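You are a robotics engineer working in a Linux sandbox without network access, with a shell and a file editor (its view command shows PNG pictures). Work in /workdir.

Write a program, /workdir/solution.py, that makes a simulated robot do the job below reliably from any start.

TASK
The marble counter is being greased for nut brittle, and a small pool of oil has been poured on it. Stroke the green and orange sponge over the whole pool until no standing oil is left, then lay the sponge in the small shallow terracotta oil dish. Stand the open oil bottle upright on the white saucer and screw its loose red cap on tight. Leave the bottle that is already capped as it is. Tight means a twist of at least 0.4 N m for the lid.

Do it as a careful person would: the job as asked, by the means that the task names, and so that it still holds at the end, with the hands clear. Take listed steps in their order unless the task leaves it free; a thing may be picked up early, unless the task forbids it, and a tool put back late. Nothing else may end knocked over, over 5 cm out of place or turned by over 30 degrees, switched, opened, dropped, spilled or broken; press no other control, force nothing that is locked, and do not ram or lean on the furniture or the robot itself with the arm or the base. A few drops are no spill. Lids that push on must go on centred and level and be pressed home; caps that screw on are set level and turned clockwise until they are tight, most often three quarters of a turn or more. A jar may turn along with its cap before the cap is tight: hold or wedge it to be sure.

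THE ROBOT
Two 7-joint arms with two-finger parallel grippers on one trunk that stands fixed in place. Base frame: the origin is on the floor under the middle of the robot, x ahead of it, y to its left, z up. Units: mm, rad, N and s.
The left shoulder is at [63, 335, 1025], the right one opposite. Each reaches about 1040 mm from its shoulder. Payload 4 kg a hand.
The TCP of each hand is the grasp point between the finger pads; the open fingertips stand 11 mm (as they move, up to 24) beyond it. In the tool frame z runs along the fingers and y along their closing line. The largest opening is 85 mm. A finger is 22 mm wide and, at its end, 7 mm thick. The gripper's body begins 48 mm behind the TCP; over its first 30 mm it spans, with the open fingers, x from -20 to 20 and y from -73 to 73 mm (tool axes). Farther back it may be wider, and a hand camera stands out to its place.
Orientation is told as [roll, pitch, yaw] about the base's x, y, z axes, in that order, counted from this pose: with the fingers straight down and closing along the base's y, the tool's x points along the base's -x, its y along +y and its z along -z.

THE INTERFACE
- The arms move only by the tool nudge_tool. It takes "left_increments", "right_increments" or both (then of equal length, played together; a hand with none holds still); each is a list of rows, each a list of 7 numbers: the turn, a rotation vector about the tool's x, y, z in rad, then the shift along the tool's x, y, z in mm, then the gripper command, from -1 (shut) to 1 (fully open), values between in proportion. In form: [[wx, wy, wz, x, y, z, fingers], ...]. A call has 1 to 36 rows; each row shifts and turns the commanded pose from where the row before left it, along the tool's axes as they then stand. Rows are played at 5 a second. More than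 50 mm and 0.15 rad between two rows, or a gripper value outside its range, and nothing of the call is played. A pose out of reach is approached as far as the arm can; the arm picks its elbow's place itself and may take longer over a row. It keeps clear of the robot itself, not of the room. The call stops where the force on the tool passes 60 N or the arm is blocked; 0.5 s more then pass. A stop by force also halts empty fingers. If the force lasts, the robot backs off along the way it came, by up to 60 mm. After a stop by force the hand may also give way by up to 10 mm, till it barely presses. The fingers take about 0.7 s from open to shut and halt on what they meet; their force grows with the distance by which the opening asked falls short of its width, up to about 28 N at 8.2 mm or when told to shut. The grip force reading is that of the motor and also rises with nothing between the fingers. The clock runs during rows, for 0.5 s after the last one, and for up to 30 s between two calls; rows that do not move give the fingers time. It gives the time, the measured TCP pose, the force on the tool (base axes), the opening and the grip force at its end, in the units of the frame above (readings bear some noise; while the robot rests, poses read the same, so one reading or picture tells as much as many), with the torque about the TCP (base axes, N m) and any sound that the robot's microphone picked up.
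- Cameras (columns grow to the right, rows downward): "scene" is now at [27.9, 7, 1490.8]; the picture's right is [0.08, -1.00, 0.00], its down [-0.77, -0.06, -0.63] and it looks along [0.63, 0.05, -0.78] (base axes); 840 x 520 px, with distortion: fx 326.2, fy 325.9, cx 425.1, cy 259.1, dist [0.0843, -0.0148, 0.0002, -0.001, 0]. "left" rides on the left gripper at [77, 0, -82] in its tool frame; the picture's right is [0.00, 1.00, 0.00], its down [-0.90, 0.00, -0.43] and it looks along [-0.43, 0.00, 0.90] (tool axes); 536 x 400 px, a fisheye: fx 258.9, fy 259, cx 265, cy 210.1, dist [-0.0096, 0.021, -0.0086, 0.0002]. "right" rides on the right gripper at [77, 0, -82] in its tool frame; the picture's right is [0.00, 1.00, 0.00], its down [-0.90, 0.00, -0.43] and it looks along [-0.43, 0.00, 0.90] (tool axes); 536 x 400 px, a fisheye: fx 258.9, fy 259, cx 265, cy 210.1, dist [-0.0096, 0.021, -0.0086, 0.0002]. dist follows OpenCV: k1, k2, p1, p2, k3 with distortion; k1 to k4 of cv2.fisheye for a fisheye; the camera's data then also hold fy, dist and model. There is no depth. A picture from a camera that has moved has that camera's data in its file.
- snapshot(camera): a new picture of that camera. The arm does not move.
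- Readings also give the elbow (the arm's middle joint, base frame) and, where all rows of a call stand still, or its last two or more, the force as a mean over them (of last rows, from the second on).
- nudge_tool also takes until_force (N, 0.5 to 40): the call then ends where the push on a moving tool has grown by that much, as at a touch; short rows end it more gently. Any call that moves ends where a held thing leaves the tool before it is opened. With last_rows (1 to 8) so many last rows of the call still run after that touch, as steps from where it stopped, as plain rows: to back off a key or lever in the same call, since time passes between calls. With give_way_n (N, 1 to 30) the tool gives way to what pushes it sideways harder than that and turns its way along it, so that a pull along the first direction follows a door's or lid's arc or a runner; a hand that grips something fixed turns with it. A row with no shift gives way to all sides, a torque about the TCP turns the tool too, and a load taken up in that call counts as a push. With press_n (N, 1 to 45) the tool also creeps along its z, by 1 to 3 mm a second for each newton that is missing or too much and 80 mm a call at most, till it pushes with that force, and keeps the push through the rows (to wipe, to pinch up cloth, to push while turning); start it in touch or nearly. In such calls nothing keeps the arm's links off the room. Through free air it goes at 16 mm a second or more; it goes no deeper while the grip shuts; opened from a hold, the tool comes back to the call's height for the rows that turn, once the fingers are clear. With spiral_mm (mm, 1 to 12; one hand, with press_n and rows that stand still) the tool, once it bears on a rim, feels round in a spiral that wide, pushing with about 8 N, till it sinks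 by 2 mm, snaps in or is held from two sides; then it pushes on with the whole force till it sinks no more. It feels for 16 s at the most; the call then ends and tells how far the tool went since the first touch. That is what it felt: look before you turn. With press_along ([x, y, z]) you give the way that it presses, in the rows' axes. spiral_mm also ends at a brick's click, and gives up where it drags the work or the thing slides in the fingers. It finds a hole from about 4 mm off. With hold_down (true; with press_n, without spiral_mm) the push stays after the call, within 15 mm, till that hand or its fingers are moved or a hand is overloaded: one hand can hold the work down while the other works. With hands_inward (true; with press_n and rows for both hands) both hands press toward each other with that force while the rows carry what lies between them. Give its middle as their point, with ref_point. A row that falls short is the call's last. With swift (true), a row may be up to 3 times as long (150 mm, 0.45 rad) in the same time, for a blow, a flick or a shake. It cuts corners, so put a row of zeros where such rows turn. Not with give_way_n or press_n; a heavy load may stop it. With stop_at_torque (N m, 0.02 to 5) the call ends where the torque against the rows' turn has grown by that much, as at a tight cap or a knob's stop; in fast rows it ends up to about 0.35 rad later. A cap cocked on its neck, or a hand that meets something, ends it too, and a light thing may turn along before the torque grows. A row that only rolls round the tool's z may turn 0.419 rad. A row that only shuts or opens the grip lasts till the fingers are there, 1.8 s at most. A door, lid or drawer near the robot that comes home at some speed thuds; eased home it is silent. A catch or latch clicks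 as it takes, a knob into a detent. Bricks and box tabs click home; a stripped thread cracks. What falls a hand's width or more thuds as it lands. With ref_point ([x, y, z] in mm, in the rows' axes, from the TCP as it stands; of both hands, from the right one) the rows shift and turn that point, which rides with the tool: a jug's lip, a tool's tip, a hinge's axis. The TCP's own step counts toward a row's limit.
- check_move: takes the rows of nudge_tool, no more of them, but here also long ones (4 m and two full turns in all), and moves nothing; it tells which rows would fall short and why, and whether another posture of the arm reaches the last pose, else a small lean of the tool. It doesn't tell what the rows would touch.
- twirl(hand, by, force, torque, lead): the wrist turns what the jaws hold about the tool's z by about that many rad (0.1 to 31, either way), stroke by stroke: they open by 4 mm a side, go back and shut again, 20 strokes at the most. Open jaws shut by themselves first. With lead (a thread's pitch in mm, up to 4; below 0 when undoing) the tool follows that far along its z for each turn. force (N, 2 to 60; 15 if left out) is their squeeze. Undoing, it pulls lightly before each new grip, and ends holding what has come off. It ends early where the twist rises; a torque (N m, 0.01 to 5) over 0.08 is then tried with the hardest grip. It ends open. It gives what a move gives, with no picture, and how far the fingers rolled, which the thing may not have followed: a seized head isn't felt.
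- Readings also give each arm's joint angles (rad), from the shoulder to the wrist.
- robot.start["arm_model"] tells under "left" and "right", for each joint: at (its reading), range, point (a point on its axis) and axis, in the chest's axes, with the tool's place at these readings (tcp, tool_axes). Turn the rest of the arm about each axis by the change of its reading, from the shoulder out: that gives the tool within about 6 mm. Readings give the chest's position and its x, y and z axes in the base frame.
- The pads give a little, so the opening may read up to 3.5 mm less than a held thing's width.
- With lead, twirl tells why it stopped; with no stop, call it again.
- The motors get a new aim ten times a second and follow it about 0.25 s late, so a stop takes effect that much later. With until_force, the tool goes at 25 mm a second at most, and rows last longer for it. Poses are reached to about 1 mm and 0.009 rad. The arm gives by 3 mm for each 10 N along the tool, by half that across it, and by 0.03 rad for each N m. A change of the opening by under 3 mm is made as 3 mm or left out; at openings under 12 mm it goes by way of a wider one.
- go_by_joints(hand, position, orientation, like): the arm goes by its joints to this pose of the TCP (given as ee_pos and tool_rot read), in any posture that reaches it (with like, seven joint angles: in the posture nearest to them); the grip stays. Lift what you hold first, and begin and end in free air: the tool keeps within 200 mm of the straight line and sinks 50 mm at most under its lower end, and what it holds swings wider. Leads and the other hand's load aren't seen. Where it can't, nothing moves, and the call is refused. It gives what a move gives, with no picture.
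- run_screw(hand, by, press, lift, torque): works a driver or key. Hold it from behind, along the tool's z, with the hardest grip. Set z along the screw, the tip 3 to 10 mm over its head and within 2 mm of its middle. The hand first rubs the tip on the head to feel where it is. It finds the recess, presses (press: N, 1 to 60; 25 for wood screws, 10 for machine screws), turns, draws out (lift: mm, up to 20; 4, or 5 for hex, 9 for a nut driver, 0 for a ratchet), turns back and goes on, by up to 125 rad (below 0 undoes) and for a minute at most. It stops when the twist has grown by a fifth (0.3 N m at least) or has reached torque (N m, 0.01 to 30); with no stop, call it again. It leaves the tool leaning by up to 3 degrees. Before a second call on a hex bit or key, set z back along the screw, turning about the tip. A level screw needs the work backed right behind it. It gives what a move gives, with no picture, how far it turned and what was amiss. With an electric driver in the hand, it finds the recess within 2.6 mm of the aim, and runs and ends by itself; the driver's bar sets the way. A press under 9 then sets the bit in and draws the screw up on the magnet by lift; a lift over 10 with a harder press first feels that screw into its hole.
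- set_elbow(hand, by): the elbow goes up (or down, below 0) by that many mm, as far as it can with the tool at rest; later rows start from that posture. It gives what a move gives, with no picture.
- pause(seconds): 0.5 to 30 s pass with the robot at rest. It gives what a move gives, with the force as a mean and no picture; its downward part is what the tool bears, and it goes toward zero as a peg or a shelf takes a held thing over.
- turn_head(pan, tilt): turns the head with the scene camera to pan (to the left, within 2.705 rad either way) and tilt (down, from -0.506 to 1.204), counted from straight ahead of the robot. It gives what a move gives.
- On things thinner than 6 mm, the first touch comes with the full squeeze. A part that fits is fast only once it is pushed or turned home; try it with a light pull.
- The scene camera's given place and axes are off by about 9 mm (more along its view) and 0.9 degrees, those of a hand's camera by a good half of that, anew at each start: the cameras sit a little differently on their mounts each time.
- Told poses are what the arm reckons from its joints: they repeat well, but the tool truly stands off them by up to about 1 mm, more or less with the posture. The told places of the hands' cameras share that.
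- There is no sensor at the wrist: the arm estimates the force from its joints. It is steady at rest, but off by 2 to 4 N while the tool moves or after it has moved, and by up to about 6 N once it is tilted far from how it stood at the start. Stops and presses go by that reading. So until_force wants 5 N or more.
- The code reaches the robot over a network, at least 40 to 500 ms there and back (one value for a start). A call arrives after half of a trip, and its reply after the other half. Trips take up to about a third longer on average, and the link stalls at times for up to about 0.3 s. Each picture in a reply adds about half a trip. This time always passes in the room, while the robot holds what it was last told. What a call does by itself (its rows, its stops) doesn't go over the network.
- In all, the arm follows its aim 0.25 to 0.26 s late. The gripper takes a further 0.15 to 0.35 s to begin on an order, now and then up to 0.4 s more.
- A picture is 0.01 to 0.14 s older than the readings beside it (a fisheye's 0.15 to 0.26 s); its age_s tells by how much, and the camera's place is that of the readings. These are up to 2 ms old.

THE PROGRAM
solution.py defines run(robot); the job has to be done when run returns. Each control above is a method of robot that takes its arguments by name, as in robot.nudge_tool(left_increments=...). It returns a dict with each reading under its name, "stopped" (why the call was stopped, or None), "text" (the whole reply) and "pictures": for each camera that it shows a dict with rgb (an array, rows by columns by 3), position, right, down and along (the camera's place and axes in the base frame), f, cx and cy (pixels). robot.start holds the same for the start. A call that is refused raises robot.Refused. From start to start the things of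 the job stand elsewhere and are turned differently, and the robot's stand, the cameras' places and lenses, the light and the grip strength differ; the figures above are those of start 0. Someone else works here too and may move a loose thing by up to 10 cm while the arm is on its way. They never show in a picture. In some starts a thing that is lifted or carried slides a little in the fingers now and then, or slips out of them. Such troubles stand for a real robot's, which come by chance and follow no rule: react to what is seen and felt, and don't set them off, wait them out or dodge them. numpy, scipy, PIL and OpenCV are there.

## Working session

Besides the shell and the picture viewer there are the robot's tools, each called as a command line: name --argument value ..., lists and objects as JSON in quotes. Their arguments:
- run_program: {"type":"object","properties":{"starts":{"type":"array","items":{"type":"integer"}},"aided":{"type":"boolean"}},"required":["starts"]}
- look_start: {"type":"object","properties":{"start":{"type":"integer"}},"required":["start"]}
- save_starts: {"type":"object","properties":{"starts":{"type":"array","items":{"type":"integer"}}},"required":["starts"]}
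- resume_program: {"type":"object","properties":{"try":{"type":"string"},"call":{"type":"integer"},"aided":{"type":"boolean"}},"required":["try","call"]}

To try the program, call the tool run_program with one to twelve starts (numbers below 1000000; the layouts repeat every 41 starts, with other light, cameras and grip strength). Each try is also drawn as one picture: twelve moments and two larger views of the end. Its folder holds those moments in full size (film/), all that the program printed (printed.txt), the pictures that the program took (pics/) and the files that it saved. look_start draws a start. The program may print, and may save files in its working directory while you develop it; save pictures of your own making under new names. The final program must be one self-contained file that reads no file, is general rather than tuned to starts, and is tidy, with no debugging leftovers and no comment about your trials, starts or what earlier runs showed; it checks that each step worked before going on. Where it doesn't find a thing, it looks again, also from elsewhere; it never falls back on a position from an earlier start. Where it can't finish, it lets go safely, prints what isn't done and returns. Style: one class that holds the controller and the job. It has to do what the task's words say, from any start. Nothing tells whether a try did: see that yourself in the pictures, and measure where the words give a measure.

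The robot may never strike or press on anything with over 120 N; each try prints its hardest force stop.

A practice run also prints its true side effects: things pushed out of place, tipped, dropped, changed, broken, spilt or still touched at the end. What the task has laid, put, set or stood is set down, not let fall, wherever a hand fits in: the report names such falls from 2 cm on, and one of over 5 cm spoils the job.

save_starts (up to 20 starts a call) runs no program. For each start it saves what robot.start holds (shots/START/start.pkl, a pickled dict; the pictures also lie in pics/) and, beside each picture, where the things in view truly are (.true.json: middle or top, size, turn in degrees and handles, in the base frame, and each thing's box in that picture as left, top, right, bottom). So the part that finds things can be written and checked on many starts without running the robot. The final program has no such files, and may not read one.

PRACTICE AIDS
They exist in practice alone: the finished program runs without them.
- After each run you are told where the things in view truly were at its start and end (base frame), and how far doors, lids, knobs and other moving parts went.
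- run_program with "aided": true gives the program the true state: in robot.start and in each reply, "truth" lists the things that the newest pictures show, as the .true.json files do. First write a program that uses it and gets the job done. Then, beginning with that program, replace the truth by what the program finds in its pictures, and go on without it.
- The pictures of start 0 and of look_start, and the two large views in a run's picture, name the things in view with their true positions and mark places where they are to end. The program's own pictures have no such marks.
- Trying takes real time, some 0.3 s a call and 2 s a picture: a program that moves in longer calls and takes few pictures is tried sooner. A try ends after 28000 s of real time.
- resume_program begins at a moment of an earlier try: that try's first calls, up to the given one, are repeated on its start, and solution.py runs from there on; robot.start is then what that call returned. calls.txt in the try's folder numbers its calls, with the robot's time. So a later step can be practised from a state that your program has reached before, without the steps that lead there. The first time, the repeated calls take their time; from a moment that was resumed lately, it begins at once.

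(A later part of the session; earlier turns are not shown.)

```bash
cd /workdir/dev; sed -n 1,300p p5_job.py
```

```text
    # ------------------------------------------------------------------ looking

    def viewpoint(self, hand, target, distance, heading, lean):
        """The free pose, nearest to a heading and a lean, from which a hand's camera looks at a point."""
        headings, leans = np.meshgrid(heading + rad(np.arange(-180, 181, 10)), rad(np.arange(0, 71, 5)))
        poses = self.fan(target, 0, headings[0], leans[:, 0])
        poses[..., :3] -= self.axes(poses) @ (self.CAMERA + distance * np.array([-0.35, 0, 0.937]))
        pose, merit = self.best(poses, self.merit(hand, [poses]) - 20 * np.hypot(headings - heading, leans - lean))
        self.check(merit > 0, f"the {hand} hand has nowhere to look from")
        return pose

    def lookout(self, hand, ahead, aside=140, heading=20, lean=55):
        """A pose high over all things from which a hand's camera looks across the counter."""
        side = self.SIDE[hand]
        return np.array([*(self.middle + [ahead, 50 + side * aside]), 1230, -side * rad(heading), rad(lean)])

    def see(self, name, view, within=130):
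        """Look for a thing about its last place. Returns how far it was from there, or None."""
        place = self.find(name, [view], self.at[name], within)
        if place is None:
            return None
        shift, self.at[name] = place[:2] - self.at[name][:2], place
        return shift

    def search(self, name):
        """Look for a thing with the head, then with the free hands from several sides.

        It is looked for near its last place first, and then all over the counter.
        """
        free = [hand for hand in self.SIDE if not self.held[hand] and self.opening[hand] > 0]
        for hand in free:
            self.park(hand)
        everywhere, views = (self.middle + [100, -50], 370), []
        region = (self.at[name], 140) if name in self.at else everywhere
        lookouts = [(-130, 60, 20, 40), (-20, 250, 60, 50), (70, 140, 20, 55), (120, 20, -10, 60), (200, 140, 20, 55)]
        lookouts.sort(key=lambda lookout: abs(self.middle[0] + lookout[0] + 150 - region[0][0]))
        for lookout, camera in [(None, "scene")] + [(lookout, hand) for lookout in lookouts for hand in free]:
            if lookout:
                self.travel(camera, self.lookout(camera, *lookout))
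            views.append(self.picture(camera))
            if lookout:
                self.park(camera)
            place = self.find(name, views[-1:], *region)
            if place is None and len(views) > 2:
                place = self.find(name, views[-2:], *everywhere)
            if place is not None:
                self.at[name] = place
                return
        self.check(False, f"the {name} is nowhere to be seen")

    def survey(self):
        """Find all things, and the errors of the cameras' mounts."""
        for hand in self.SIDE:
            self.move(hand, self.home(hand), step=45)
            self.rest.setdefault(hand, dict(self.state))
        self.call("turn_head", pan=0.0, tilt=0.75)
        scene = self.picture("scene")
        low, tall = ("pool", "sponge", "dish", "saucer", "cap"), ("bottle", "capped bottle", "mortar")
        self.note(low, [scene], self.middle, 350)
        rough = {name: self.at[name] for name in low if name in self.at}
        if rough:
            self.middle = np.mean([place[:2] for place in rough.values()], axis=0)
        far = []
        for hand in self.SIDE:
            for ahead in (70, 200):
                self.move(hand, self.lookout(hand, ahead), step=45)
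                far.append(self.picture(hand))
            self.move(hand, self.home(hand), step=45)
        self.note(tall, far, self.middle + [280, 30], 260)
        for name in low + tall:
            if name not in self.at:
                self.search(name)
        near = []
        for hand in self.SIDE:
            near += self.study_counter(hand)
            self.park(hand)
        self.note(low, near, None, 70)
        self.note(tall, far, None, 40)
        self.align_head(scene, rough)

    def note(self, names, views, middle, within):
        """Keep the places of those things that show, each near a point or near its last place."""
        for name in names:
            place = self.find(name, views, self.at[name] if middle is None else middle, within)
            if place is not None:
                self.at[name] = place
        if "mortar" in names and "mortar" in self.at:
            pestle = self.find_pestle(views)
            if pestle is not None:
                self.at["pestle"] = pestle

    def study_counter(self, hand):
        """Calibrate a hand's camera on the bare marble about the pool. Returns the pictures taken."""
        pool, saucer, side = self.at["pool"], self.at["saucer"], self.SIDE[hand]
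        middle = 0.6 * pool + 0.4 * self.middle

        def bare(grid):
            near = [np.linalg.norm(grid - spot, axis=-1) < 85 for spot in np.linspace(pool, self.middle + [60, 0], 5)]
            return np.any(near, axis=0) & (np.linalg.norm(grid - saucer, axis=-1) > self.SAUCER_RADIUS + 25)

        views = []
        for distance, heading, lean in ((330, 15, 32), (260, 75, 0), (260, -45, 0), (200, 15, 10),
                                        (220, 50, 20), (220, -25, 20), (180, 20, 0)):
            self.travel(hand, self.viewpoint(hand, (*middle, self.COUNTER), distance, -side * rad(heading), rad(lean)))
            views.append(self.picture(hand))
            if len(views) > 3 and self.calibrate(views, middle, bare):
                break
        return views

    def align_head(self, scene, rough):
        """Find the head camera's error of mount from where it and the hands' cameras saw the things."""
        heights = {"pool": 0, "sponge": self.SPONGE[2] - 2, "dish": self.DISH_HEIGHT,
                   "saucer": self.SAUCER_HEIGHT - 3, "cap": self.CAP_HEIGHT / 2}
        seen, true = (np.array([[*places[name][:2], self.COUNTER + heights[name]] for name in rough]).reshape(-1, 3)
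                      for places in (rough, self.at))
        pixels = self.project(scene, seen)
        self.mount["scene"] = least_squares(
            lambda mount: np.r_[(self.project(scene, true, mount) - pixels).ravel(), mount / [15, 15, 25, 6, 6, 6]],
            np.zeros(6), loss="soft_l1").x

    # ------------------------------------------------------------------ taking and putting down

    def grips(self, name, place, floor, leans, headings=rad(np.arange(-170, 171, 10))):
        """Poses, by lean and heading, of a hand that holds a thing which stands at a place."""
        poses = self.fan((*place[:2], floor), self.GRIP_DEPTH[name], headings, leans)
        poses[..., 2] += self.grip_height(name, poses[..., 4])
        return poses

    def grip_height(self, name, lean):
        """How high over its foot a thing is held. On the low cap the fingertips' corners have to stay clear."""
        return self.GRIP_HEIGHT[name] + (11 * np.sin(lean) if name == "cap" else 0)

    def ways(self, poses, lift):
        """The stages by which a hand comes to poses along its fingers and rises from them."""
        return [self.backed(poses, distance) for distance in (0, 25, 50, 75, 100)] + [self.raised(poses, lift)]

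    def plan_sponge(self):
        """The hand and the pose for the sponge, with a lean that also serves for the pool and the dish."""
        leans, plans = rad(np.arange(0, 41, 5)), []
        yaw = (self.at["sponge"][2] + np.pi / 2) % np.pi - np.pi / 2
        grasps = self.grips("sponge", self.at["sponge"], self.floor.get("sponge", self.COUNTER), leans,
                            yaw + np.pi * np.arange(-1, 2))
        for hand in self.SIDE:
            merits = self.merit(hand, self.ways(grasps, 50), ignore=["sponge"], opening=self.OPEN)
            for name in ("pool", "dish"):
                poses = self.grips("sponge", self.at[name], self.COUNTER + self.DISH_HEIGHT, leans)
                later = self.merit(hand, self.ways(poses, 50), ignore=["sponge", "dish"])
                merits = merits + np.sort(later)[:, -4:-3] - 100
            plans.append((hand, *self.best(grasps, merits - 30 * grasps[..., 4] - 3 * np.abs(grasps[..., 3]))))
        return max(plans, key=lambda plan: plan[2])

    def plan_bottle(self):
        """The hand and the pose for the bottle's neck from which there is the best way to the saucer."""
        leans, plans = rad(np.arange(42, 88, 3)), []
        grasps = self.grips("bottle", self.at["bottle"], self.floor.get("bottle", self.COUNTER), leans,
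                            rad(np.arange(-120, 121, 5)))
        for hand in self.SIDE:
            ends = [self.over_saucer(hand, lean) for lean in leans]
            merits = self.merit(hand, self.ways(grasps, self.LIFT), ignore=["bottle"], opening=self.READY["bottle"])
            merits = merits + [[merit - 100] for _, merit in ends] - 8 * np.abs(grasps[..., 4] - rad(66))
            merits -= 6 * np.abs(grasps[..., 3] - [[end[3]] for end, _ in ends])
            for _ in range(2):
                grasp, merit = self.best(grasps, merits)
                end = ends[np.abs(leans - grasp[4]).argmin()][0]
                cost = self.BLOCKED
                if merit > 0:
                    cost = self.route(hand, self.raised(grasp, self.LIFT), self.raised(end, 45), "bottle")[1]
                plans.append((hand, grasp, merit - min(cost, 4000) / 70 - self.BLOCKED * (cost >= self.BLOCKED)))
                merits[np.abs(grasps[..., 3] - grasp[3]) < rad(25)] = -100
        return max(plans, key=lambda plan: plan[2])

    def over_saucer(self, hand, lean):
        """The pose in which a hand stands the bottle on the saucer, and its merit."""
        poses = self.grips("bottle", self.at["saucer"], self.COUNTER + self.SAUCER_FLOOR, [lean])
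        merits = self.merit(hand, self.ways(poses, 40), ignore=["bottle"], opening=self.READY["bottle"])
        return self.best(poses, merits - 3 * np.abs(poses[..., 3] + self.SIDE[hand] * rad(80)))

    def plan_cap(self, hand):
        """The pose for the cap, with as little lean as serves for it and for the bottle's neck."""
        leans = rad(np.arange(0, 37, 3))
        grasps = self.grips("cap", self.at["cap"], self.floor.get("cap", self.COUNTER), leans)
        merits = self.merit(hand, self.ways(grasps, 50), ignore=["cap"], opening=self.READY["cap"])
        merits = merits + [[self.over_neck(hand, [lean], self.STROKE / 2)[1] - 100] for lean in leans]
        return (hand, *self.best(grasps, merits - 60 * grasps[..., 4] - 3 * np.abs(grasps[..., 3])))

    def over_neck(self, hand, leans, stroke):
        """The pose in which a hand has the cap on the bottle at the start of a stroke, and its merit."""
        poses = self.grips("cap", self.at["bottle"], self.floor["bottle"] + self.BOTTLE_HEIGHT - 10, leans)
        stages = [self.raised(self.turned(poses, angle), up) for angle in np.linspace(0, stroke, 4) for up in (0, 40)]
        merits = self.merit(hand, stages, ignore=["bottle", "cap"], opening=self.READY["cap"])
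        bearing = np.arctan2(*(self.at["bottle"] - self.shoulder[hand][:2])[::-1])
        return self.best(poses, merits - 6 * np.abs(poses[..., 3] - stroke / 2 - bearing) - 40 * poses[..., 4])

    def plan_turn(self, hand):
        """The pose in which a hand grips the cap on the bottle for a full stroke."""
        return (hand, *self.over_neck(hand, rad(np.arange(0, 25, 3)), self.STROKE))

    def turned(self, poses, angle):
        """Poses turned clockwise about the axis of the cap in the hand, and lowered with its thread."""
        on_axis = self.backed(poses, -self.GRIP_DEPTH["cap"]) - [0, 0, self.PITCH * angle / (2 * np.pi), angle, 0]
        return self.backed(on_axis, self.GRIP_DEPTH["cap"])

    def plan_hold(self, hand):
        """The pose in which a hand holds the bottle's body from its own side."""
        headings = -self.SIDE[hand] * rad(np.arange(30, 141, 10))
        poses = self.fan((*self.at["bottle"], self.floor["bottle"] + 66), 0, headings, rad([80]))
        merits = self.merit(hand, self.ways(poses, 0), ignore=["bottle", "saucer"], opening=self.OPEN)
        return (hand, *self.best(poses, merits - 15 * np.abs(np.abs(poses[..., 3]) - rad(85))))

    def post(self, hand, name, height, distance):
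        """Put a hand on its own side of a thing, to watch it while the other hand works there."""
        target = (*self.at[name][:2], self.floor.get(name, self.COUNTER) + height)
        self.travel(hand, self.viewpoint(hand, target, distance, -self.SIDE[hand] * rad(85), rad(60)))

    def approach(self, name, plan, opening, watcher=None):
        """Bring a hand's open fingers round a thing, watching it on the way. Returns the hand."""
        for _ in range(5):
            hand, grasp, merit = plan()
            self.check(merit > 0, f"the {name} can't be reached")
            if self.opening[self.other(hand)] > 0:
                self.park(self.other(hand))
            self.grip(hand, opening)
            hover = self.raised(self.backed(grasp, 100), 25)
            self.travel(hand, hover)
            if watcher:
                self.post(watcher, name, self.RING_HEIGHT, 240)
            for distance in (45, 0):
                before = self.at[name]
                shift = self.see(name, self.picture(watcher or hand))
                twist = (self.at[name][2:] - before[2:] + np.pi / 2) % np.pi - np.pi / 2
                if shift is None or np.linalg.norm(shift) > 10 or np.abs(twist).sum() > 0.2:
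                    break
                grasp = grasp + [*shift, 0, twist.sum(), 0]
                self.move(hand, self.backed(grasp, distance + 6 * (distance == 0)), step=14)
            else:
                self.move(hand, grasp, step=6)
                return hand
            self.move(hand, hover, step=20)
            if shift is None:
                self.search(name)
        self.check(False, f"the {name} doesn't stay in its place")

    def take(self, name, plan):
        """Grip a thing and lift it a little. Returns the hand."""
        hand = self.approach(name, plan, self.READY[name])
        self.grip(hand, self.SHUT[name])
        self.held[hand], self.taken_from = name, self.pose(hand)
        self.move(hand, self.raised(self.pose(hand), self.LIFT), step=6)
        self.check_hold(hand)
        return hand

    def check_hold(self, hand):
        self.check(self.holds(hand), f"the {self.held[hand]} isn't in the {hand} hand")

    def holds(self, hand):
        """Whether a hand still has its load. The soft sponge tells on the grip's force, not on its opening."""
        if self.held[hand] == "sponge":
            return self.state[hand + "_grip_force"] > 1.5
        return 20 < self.width(hand) < 36

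    def ahead(self, hand, view):
        """How far the middle of the held sponge or cap shows ahead of the grip, going by its front edge."""
        name = self.held[hand]
        grip = self.backed(self.pose(hand), -self.GRIP_DEPTH[name])
        if name == "sponge":
            edge, height, wide, colours = self.SPONGE[0] / 2 + 3, 8, 12, ("green", "soaked")
        else:
            edge, height, wide, colours = self.CAP_RADIUS - 2.5, -self.grip_height(name, grip[4]), 3, ("red",)
        line, way = np.arange(-10, 85, 0.5), np.r_[self.way(grip), 0]
        points = grip[:3] + [0, 0, height] + line[:, None, None] * way
        tint = self.sample(view, points + np.linspace(-wide, wide, 9)[:, None] * self.axes(grip)[:, 1])[0]
        on = np.any([self.colour(tint, colour) for colour in colours], axis=0).mean(1) > 0.5
        return line[np.argmin(np.r_[on[:-1], False])] - edge

    def put_down(self, hand, pose, above=12, below=12):
        """Lower what a hand holds till it bears on something. Returns whether it does so near the pose's height."""
        free = self.state[hand + "_ft_force"][2]
        self.move(hand, self.raised(pose, -below), step=2.5, until_force=5)
        for _ in range(20):
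            height = self.pose(hand)[2] - pose[2]
            if self.state[hand + "_ft_force"][2] > free + 6:
                return height < above
            if height < 1 - below:
                break
            self.move(hand, self.raised(self.pose(hand), -2), step=1.1)
        return False

    def let_go(self, hand, distance=100):
        """Open the fingers and draw them back."""
        name, self.held[hand] = self.held[hand], None
        self.grip(hand, self.READY.get(name, self.OPEN))
        self.move(hand, self.backed(self.pose(hand), distance), step=12)

    def holder_of(self, name):
        return next((hand for hand, held in self.held.items() if held == name), None)

    # ------------------------------------------------------------------ the steps of the job

    def watch(self, hand, name):
```

```bash
cd /workdir/dev; sed -n 301,600p p5_job.py
```

```text
        """Hold the sponge aside and take a picture of a thing's place past it."""
        now = self.pose(hand)
        poses = self.fan((*self.at[name], self.COUNTER), 0, rad(np.arange(-170, 171, 10)), [now[4]])
        poses[..., :3] -= self.axes(poses) @ [85, 0, 0]
        poses = self.backed(poses, (self.COUNTER + 95 - poses[0, 0, 2]) / np.cos(now[4]))
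        merits = self.merit(hand, [poses], load="sponge") - 0.15 * np.linalg.norm(poses[..., :2] - self.middle, axis=-1)
        pose, merit = self.best(poses, merits - 3 * np.abs(poses[..., 3] - now[3]))
        self.check(merit > 0, f"there is no room to look at the {name}")
        self.travel(hand, pose)
        self.check_hold(hand)
        return self.picture(hand)

    def standing_oil(self, hand):
        """The spots about the pool's place that show oil."""
        grid = self.grid(self.at["pool"], 60, 1.0)
        tint, seen = self.layer(self.watch(hand, "pool"), grid, self.COUNTER)
        sponge = cv2.dilate(np.uint8(self.colour(tint, "green") | self.colour(tint, "soaked")), np.ones((15, 15)))
        near = np.linalg.norm(grid - self.at["pool"], axis=-1) < 55
        oil = seen & near & (sponge == 0) & self.colour(tint, "oil film")
        return grid[cv2.morphologyEx(np.uint8(oil), cv2.MORPH_OPEN, np.ones((2, 2))) > 0]

    def wipe_pool(self):
        hand = self.holder_of("sponge") or self.take("sponge", self.plan_sponge)
        middle = self.at["pool"]
        for press in (2.5, 3.5, 4.5, 4.5):
            path = self.strokes(hand, middle)
            self.travel(hand, self.raised(path[0], 35))
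            self.settle(hand, self.raised(path[0], 10))
            self.move(hand, *self.raised(path, -press), self.raised(path[-1], 35), step=12)
            oil = self.standing_oil(hand)
            if len(oil) < 12:
                return
            middle = oil.mean(0)
        self.check(False, "oil is still standing")

    def strokes(self, hand, middle):
        """Poses for strokes to and fro over a spot, shortened where other things are near."""
        lanes = np.array([(-45, -20), (45, -20), (45, 20), (-45, 20), (-45, 0), (45, 0)])
        poses = self.grips("sponge", middle, self.COUNTER, [self.pose(hand)[4]])[0]
        share = np.linspace(0, 1, 11)[:, None, None]
        way = np.exp(1j * poses[:, 3]) * (lanes @ [1, 1j])[:, None] * share
        paths = poses + np.stack([way.real, way.imag] + [0 * way.real] * 3, -1)
        roomy = self.room(hand, paths, load="sponge") > np.minimum(7, 25 * share - 2)
        free = np.cumprod(roomy & (self.reach(hand, paths) > 0), axis=0).sum(0)
        choice = (free.sum(0) + 3 * free.min(0) - np.abs(poses[:, 3] - self.pose(hand)[3])).argmax()
        self.check(free[:, choice].min() > 0, "there is no room to wipe")
        return paths[free[:, choice] - 1, np.arange(len(lanes)), choice]

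    def lay_sponge(self):
        hand = self.holder_of("sponge") or self.take("sponge", self.plan_sponge)
        for _ in range(4):
            shift = self.see("dish", self.watch(hand, "dish"))
            if shift is None:
                self.search("dish")
            elif np.linalg.norm(shift) < 15:
                break
        poses = self.grips("sponge", self.at["dish"], self.COUNTER + self.DISH_HEIGHT, [self.pose(hand)[4]])
        merits = self.merit(hand, self.ways(poses, 25), ignore=["dish"], opening=self.OPEN)
        pose, merit = self.best(poses, merits - 5 * np.abs(poses[..., 3] - self.pose(hand)[3]))
        self.check(merit > 0, "the dish can't be reached")
        self.travel(hand, self.raised(pose, 22))
        self.check_hold(hand)
        pose[:2] -= self.ahead(hand, self.picture(hand)).clip(-20, 20) * self.way(pose)
        self.settle(hand, self.raised(pose, 16))
        self.move(hand, self.raised(pose, -4), step=2.5, until_force=5)
        self.check(self.pose(hand)[2] < pose[2] + 12, "something is in the way of the sponge")
        self.let_go(hand)
        self.at["sponge"], self.floor["sponge"] = np.r_[self.at["dish"], pose[3]], self.COUNTER + 20
        view = self.picture(hand)
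        shift = self.see("sponge", view)
        grid = self.grid(self.at["sponge"], 60, 1.0)
        dish_around = self.cover(view, grid, self.COUNTER + 20, ["terracotta", "red"], 54, inner=40)[60, 60]
        if shift is None or np.linalg.norm(shift) > 20 or dish_around < 0.04:
            self.floor["sponge"] = self.COUNTER + 8
            self.check(False, "the sponge isn't in the dish")

    def stand_bottle(self):
        hand = self.take("bottle", self.plan_bottle)
        watcher = self.other(hand)
        for _ in range(5):
            pose, merit = self.over_saucer(hand, self.taken_from[4])
            self.check(merit > 0, "the saucer can't be reached")
            self.travel(hand, self.raised(pose, 45))
            self.check_hold(hand)
            self.post(watcher, "saucer", 0, 310)
            shift = self.see("saucer", self.picture(watcher))
            if shift is not None and np.linalg.norm(shift) < 12:
                break
            self.park(watcher)
            if shift is None:
                self.search("saucer")
        else:
            self.check(False, "the saucer doesn't stay in its place")
        pose[:2] += shift / 2
        self.settle(hand, self.raised(pose, 26), 1.5)
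        self.check(self.put_down(hand, pose, above=22), "the saucer isn't under the bottle")
        self.let_go(hand)
        self.at["bottle"], self.floor["bottle"] = self.at["saucer"], self.COUNTER + self.SAUCER_FLOOR
        self.check_bottle(hand)

    def check_bottle(self, hand):
        """See that the bottle's top is over the saucer's middle, and take both hands away."""
        if self.see("bottle", self.picture(hand)) is None:
            self.search("bottle")
        self.check(np.linalg.norm(self.at["bottle"] - self.at["saucer"]) < 18, "the bottle isn't upright on the saucer")
        self.park(hand)
        self.park(self.other(hand))

    def feel(self, hand):
        """The twist and the pull between the cap and the bottle, as both hands feel them."""
        self.call("pause", seconds=0.6)
        holder = self.other(hand)
        twist = self.state[hand + "_torque"][2] - self.state[holder + "_torque"][2]
        pull = self.state[holder + "_ft_force"][2] - self.state[hand + "_ft_force"][2]
        return np.array([twist, pull]) / 2

    def hold_bottle(self):
        """Grip the bottle's body with one hand. Returns the other hand, which is left for the cap."""
        def merit(hand):
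            for_cap = self.plan_turn(hand) if self.capped else self.plan_cap(hand)
            return for_cap[2] + self.plan_hold(self.other(hand))[2]

        hand = max(self.SIDE, key=merit)
        holder = self.approach("bottle", lambda: self.plan_hold(self.other(hand)), self.OPEN, hand)
        self.check(60 < self.grip(holder, 0) < 72, "the bottle isn't in the hand that is to hold it")
        return hand

    def set_cap(self, hand):
        """Fetch the cap, set it level on the neck and start its thread."""
        self.take("cap", lambda: self.plan_cap(hand))
        pose = self.over_neck(hand, self.taken_from[4:], self.STROKE / 2)[0]
        way = self.way(pose)
        to_camera = (self.axes(pose) @ (self.CAMERA - [0, 0, self.GRIP_DEPTH["cap"]]))[:2] @ way
        self.travel(hand, pose + [*(-max(38, to_camera) * way), 32, 0, 0])  # the camera looks down into the neck
        self.check_hold(hand)
        view = self.picture(hand)
        shift = self.see("bottle", view, 20)
        self.check(shift is not None, "the bottle's neck doesn't show")
        # A cap that sits low in the fingers also seems to be ahead, so only part of that is made up for.
        pose[:2] += shift - 0.7 * self.ahead(hand, view).clip(-12, 12) * way
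        self.move(hand, self.raised(pose, 25), self.raised(pose, 14), step=10)
        self.settle(hand, self.raised(pose, 14), 0.5)
        free = self.feel(hand)
        self.check(self.put_down(hand, pose, above=13, below=18), "the neck isn't under the cap")
        self.start_thread(hand, free, on_rim=self.pose(hand)[2] > pose[2] + 3)

    def start_thread(self, hand, free, on_rim):
        """Press the cap down over the neck, give it a first turn and try it with a light pull."""
        still, down = [[0, 0, 0, 0, 0, 0, -1]] * 8, (-self.tool(hand)[1][2]).tolist()
        feeling = {"spiral_mm": 5} if on_rim else {}
        self.call("nudge_tool", **{hand + "_increments": still}, press_n=9, press_along=down, **feeling)
        self.stroke(hand, self.STROKE / 2)
        self.check(26 < self.width(hand) < 36, "the cap isn't between the fingers")
        for lift in range(3, 22, 3):
            self.move(hand, self.raised(self.pose(hand), 3), step=1.6)
            if (self.feel(hand) - free)[1] > 3:
                self.move(hand, self.raised(self.pose(hand), -lift - 1), step=2, until_force=10)
                self.held[hand], self.capped = None, True
                return
        self.check(False, "the cap hasn't taken the thread")

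    def stroke(self, hand, angle):
        """Turn the cap clockwise by up to an angle. Returns whether it has come tight."""
        rest, first = self.feel(hand), self.pose(hand)
        arc = [self.turned(first, part) for part in np.linspace(0, angle, 7)[1:]]
        if not self.move(hand, *arc, turn=0.075, stop_at_torque=0.35):
            return False
        twist = 0.0
        for _ in range(7):
            self.move(hand, self.turned(self.pose(hand), 0.08), turn=0.041)
            twist = max(twist, (self.feel(hand) - rest)[0])
            if twist > self.TIGHT:
                break
        return twist > 0.85 * self.TIGHT

    def screw(self, hand):
        """Take new grips on the cap and turn it till both hands feel that it is tight."""
        _, begin, merit = self.plan_turn(hand)
        self.check(merit > 0, "there is no room to turn the cap")
        depth, begin = self.GRIP_DEPTH["cap"], self.raised(begin, -1.5)
        for _ in range(7):
            self.grip(hand, 46)
            on_axis = np.linspace(self.backed(self.pose(hand), -depth), self.backed(begin, -depth), 4)
            self.move(hand, *self.backed(on_axis[1:], depth), turn=0.14)
            self.settle(hand, begin)
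            self.check(26 < self.grip(hand, 0) < 36, "the cap isn't between the fingers")
            if self.stroke(hand, self.STROKE):
                return
        self.check(False, "the cap doesn't get tight")

    def cap_bottle(self):
        self.capped = self.find("cap on bottle", [self.picture("scene")], self.at["bottle"], 25) is not None
        if self.capped:
            self.at.pop("cap", None)
        elif "cap" not in self.at:
            self.search("cap")
        hand = self.hold_bottle()
        if self.capped:
            self.approach("bottle", lambda: self.plan_turn(hand), self.READY["cap"])
            free = self.feel(hand)
            self.grip(hand, 0)
            self.start_thread(hand, free, on_rim=True)
        else:
            self.set_cap(hand)
            del self.at["cap"]
        self.screw(hand)
        self.grip(hand, self.READY["cap"])
        self.move(hand, self.raised(self.pose(hand), 45), step=12)
        self.let_go(self.other(hand))
        self.check_bottle(hand)

    def put_back(self, hand):
        """Carry a hand's load back over the place where it was taken."""
        if self.held[hand] and self.holds(hand):
            self.move(hand, self.raised(self.pose(hand), 14), step=4)
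            self.travel(hand, self.raised(self.taken_from, 20))

    def release(self, hand):
        """Set down what a hand still holds, or note where it has slipped out, and draw the hand back."""
        name, pose = self.held[hand], self.pose(hand)
        if name and self.holds(hand):
            self.put_down(hand, self.raised(pose, self.taken_from[2] - pose[2]), below=18)
        elif name:
            self.floor[name] = self.COUNTER
        if name:
            self.at[name] = np.r_[pose[:2], self.at[name][2:]]
        if not self.is_home(hand):
            self.let_go(hand)

    def recover(self):
        """Empty both hands, the upper one first, take them away and see where their loads have got to."""
        hands = sorted(self.SIDE, key=lambda hand: -self.pose(hand)[2])
        loads = [name for name in self.held.values() if name]
        for hand in hands:
            self.attempt("putting back", self.put_back, hand)
            self.attempt("letting go", self.release, hand)
        for hand in hands:
            self.attempt("clearing the hands", self.park, hand)
        for name in loads:
            self.attempt("looking again", self.search, name)

    def attempt(self, title, action, *arguments):
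        """Do something and return whether it went well."""
        try:
            action(*arguments)
        except (RuntimeError, ValueError, LookupError, self.robot.Refused) as trouble:
            print(f"While {title}: {trouble}.")
            return False
        return True

    def run(self):
        steps = {
            "finding the things": self.survey,
            "wiping up the pool": self.wipe_pool,
            "laying the sponge in the dish": self.lay_sponge,
            "standing the bottle on the saucer": self.stand_bottle,
            "screwing the cap on": self.cap_bottle,
        }
        for index, (title, step) in enumerate(steps.items()):
            for _ in range(4):
                if self.attempt(title, step):
                    break
                self.recover()
            else:
                print("Not done:", ", ".join(list(steps)[index:]))
                return
        print("The job is done.")


def run(robot):
    OilJob(robot).run()
```

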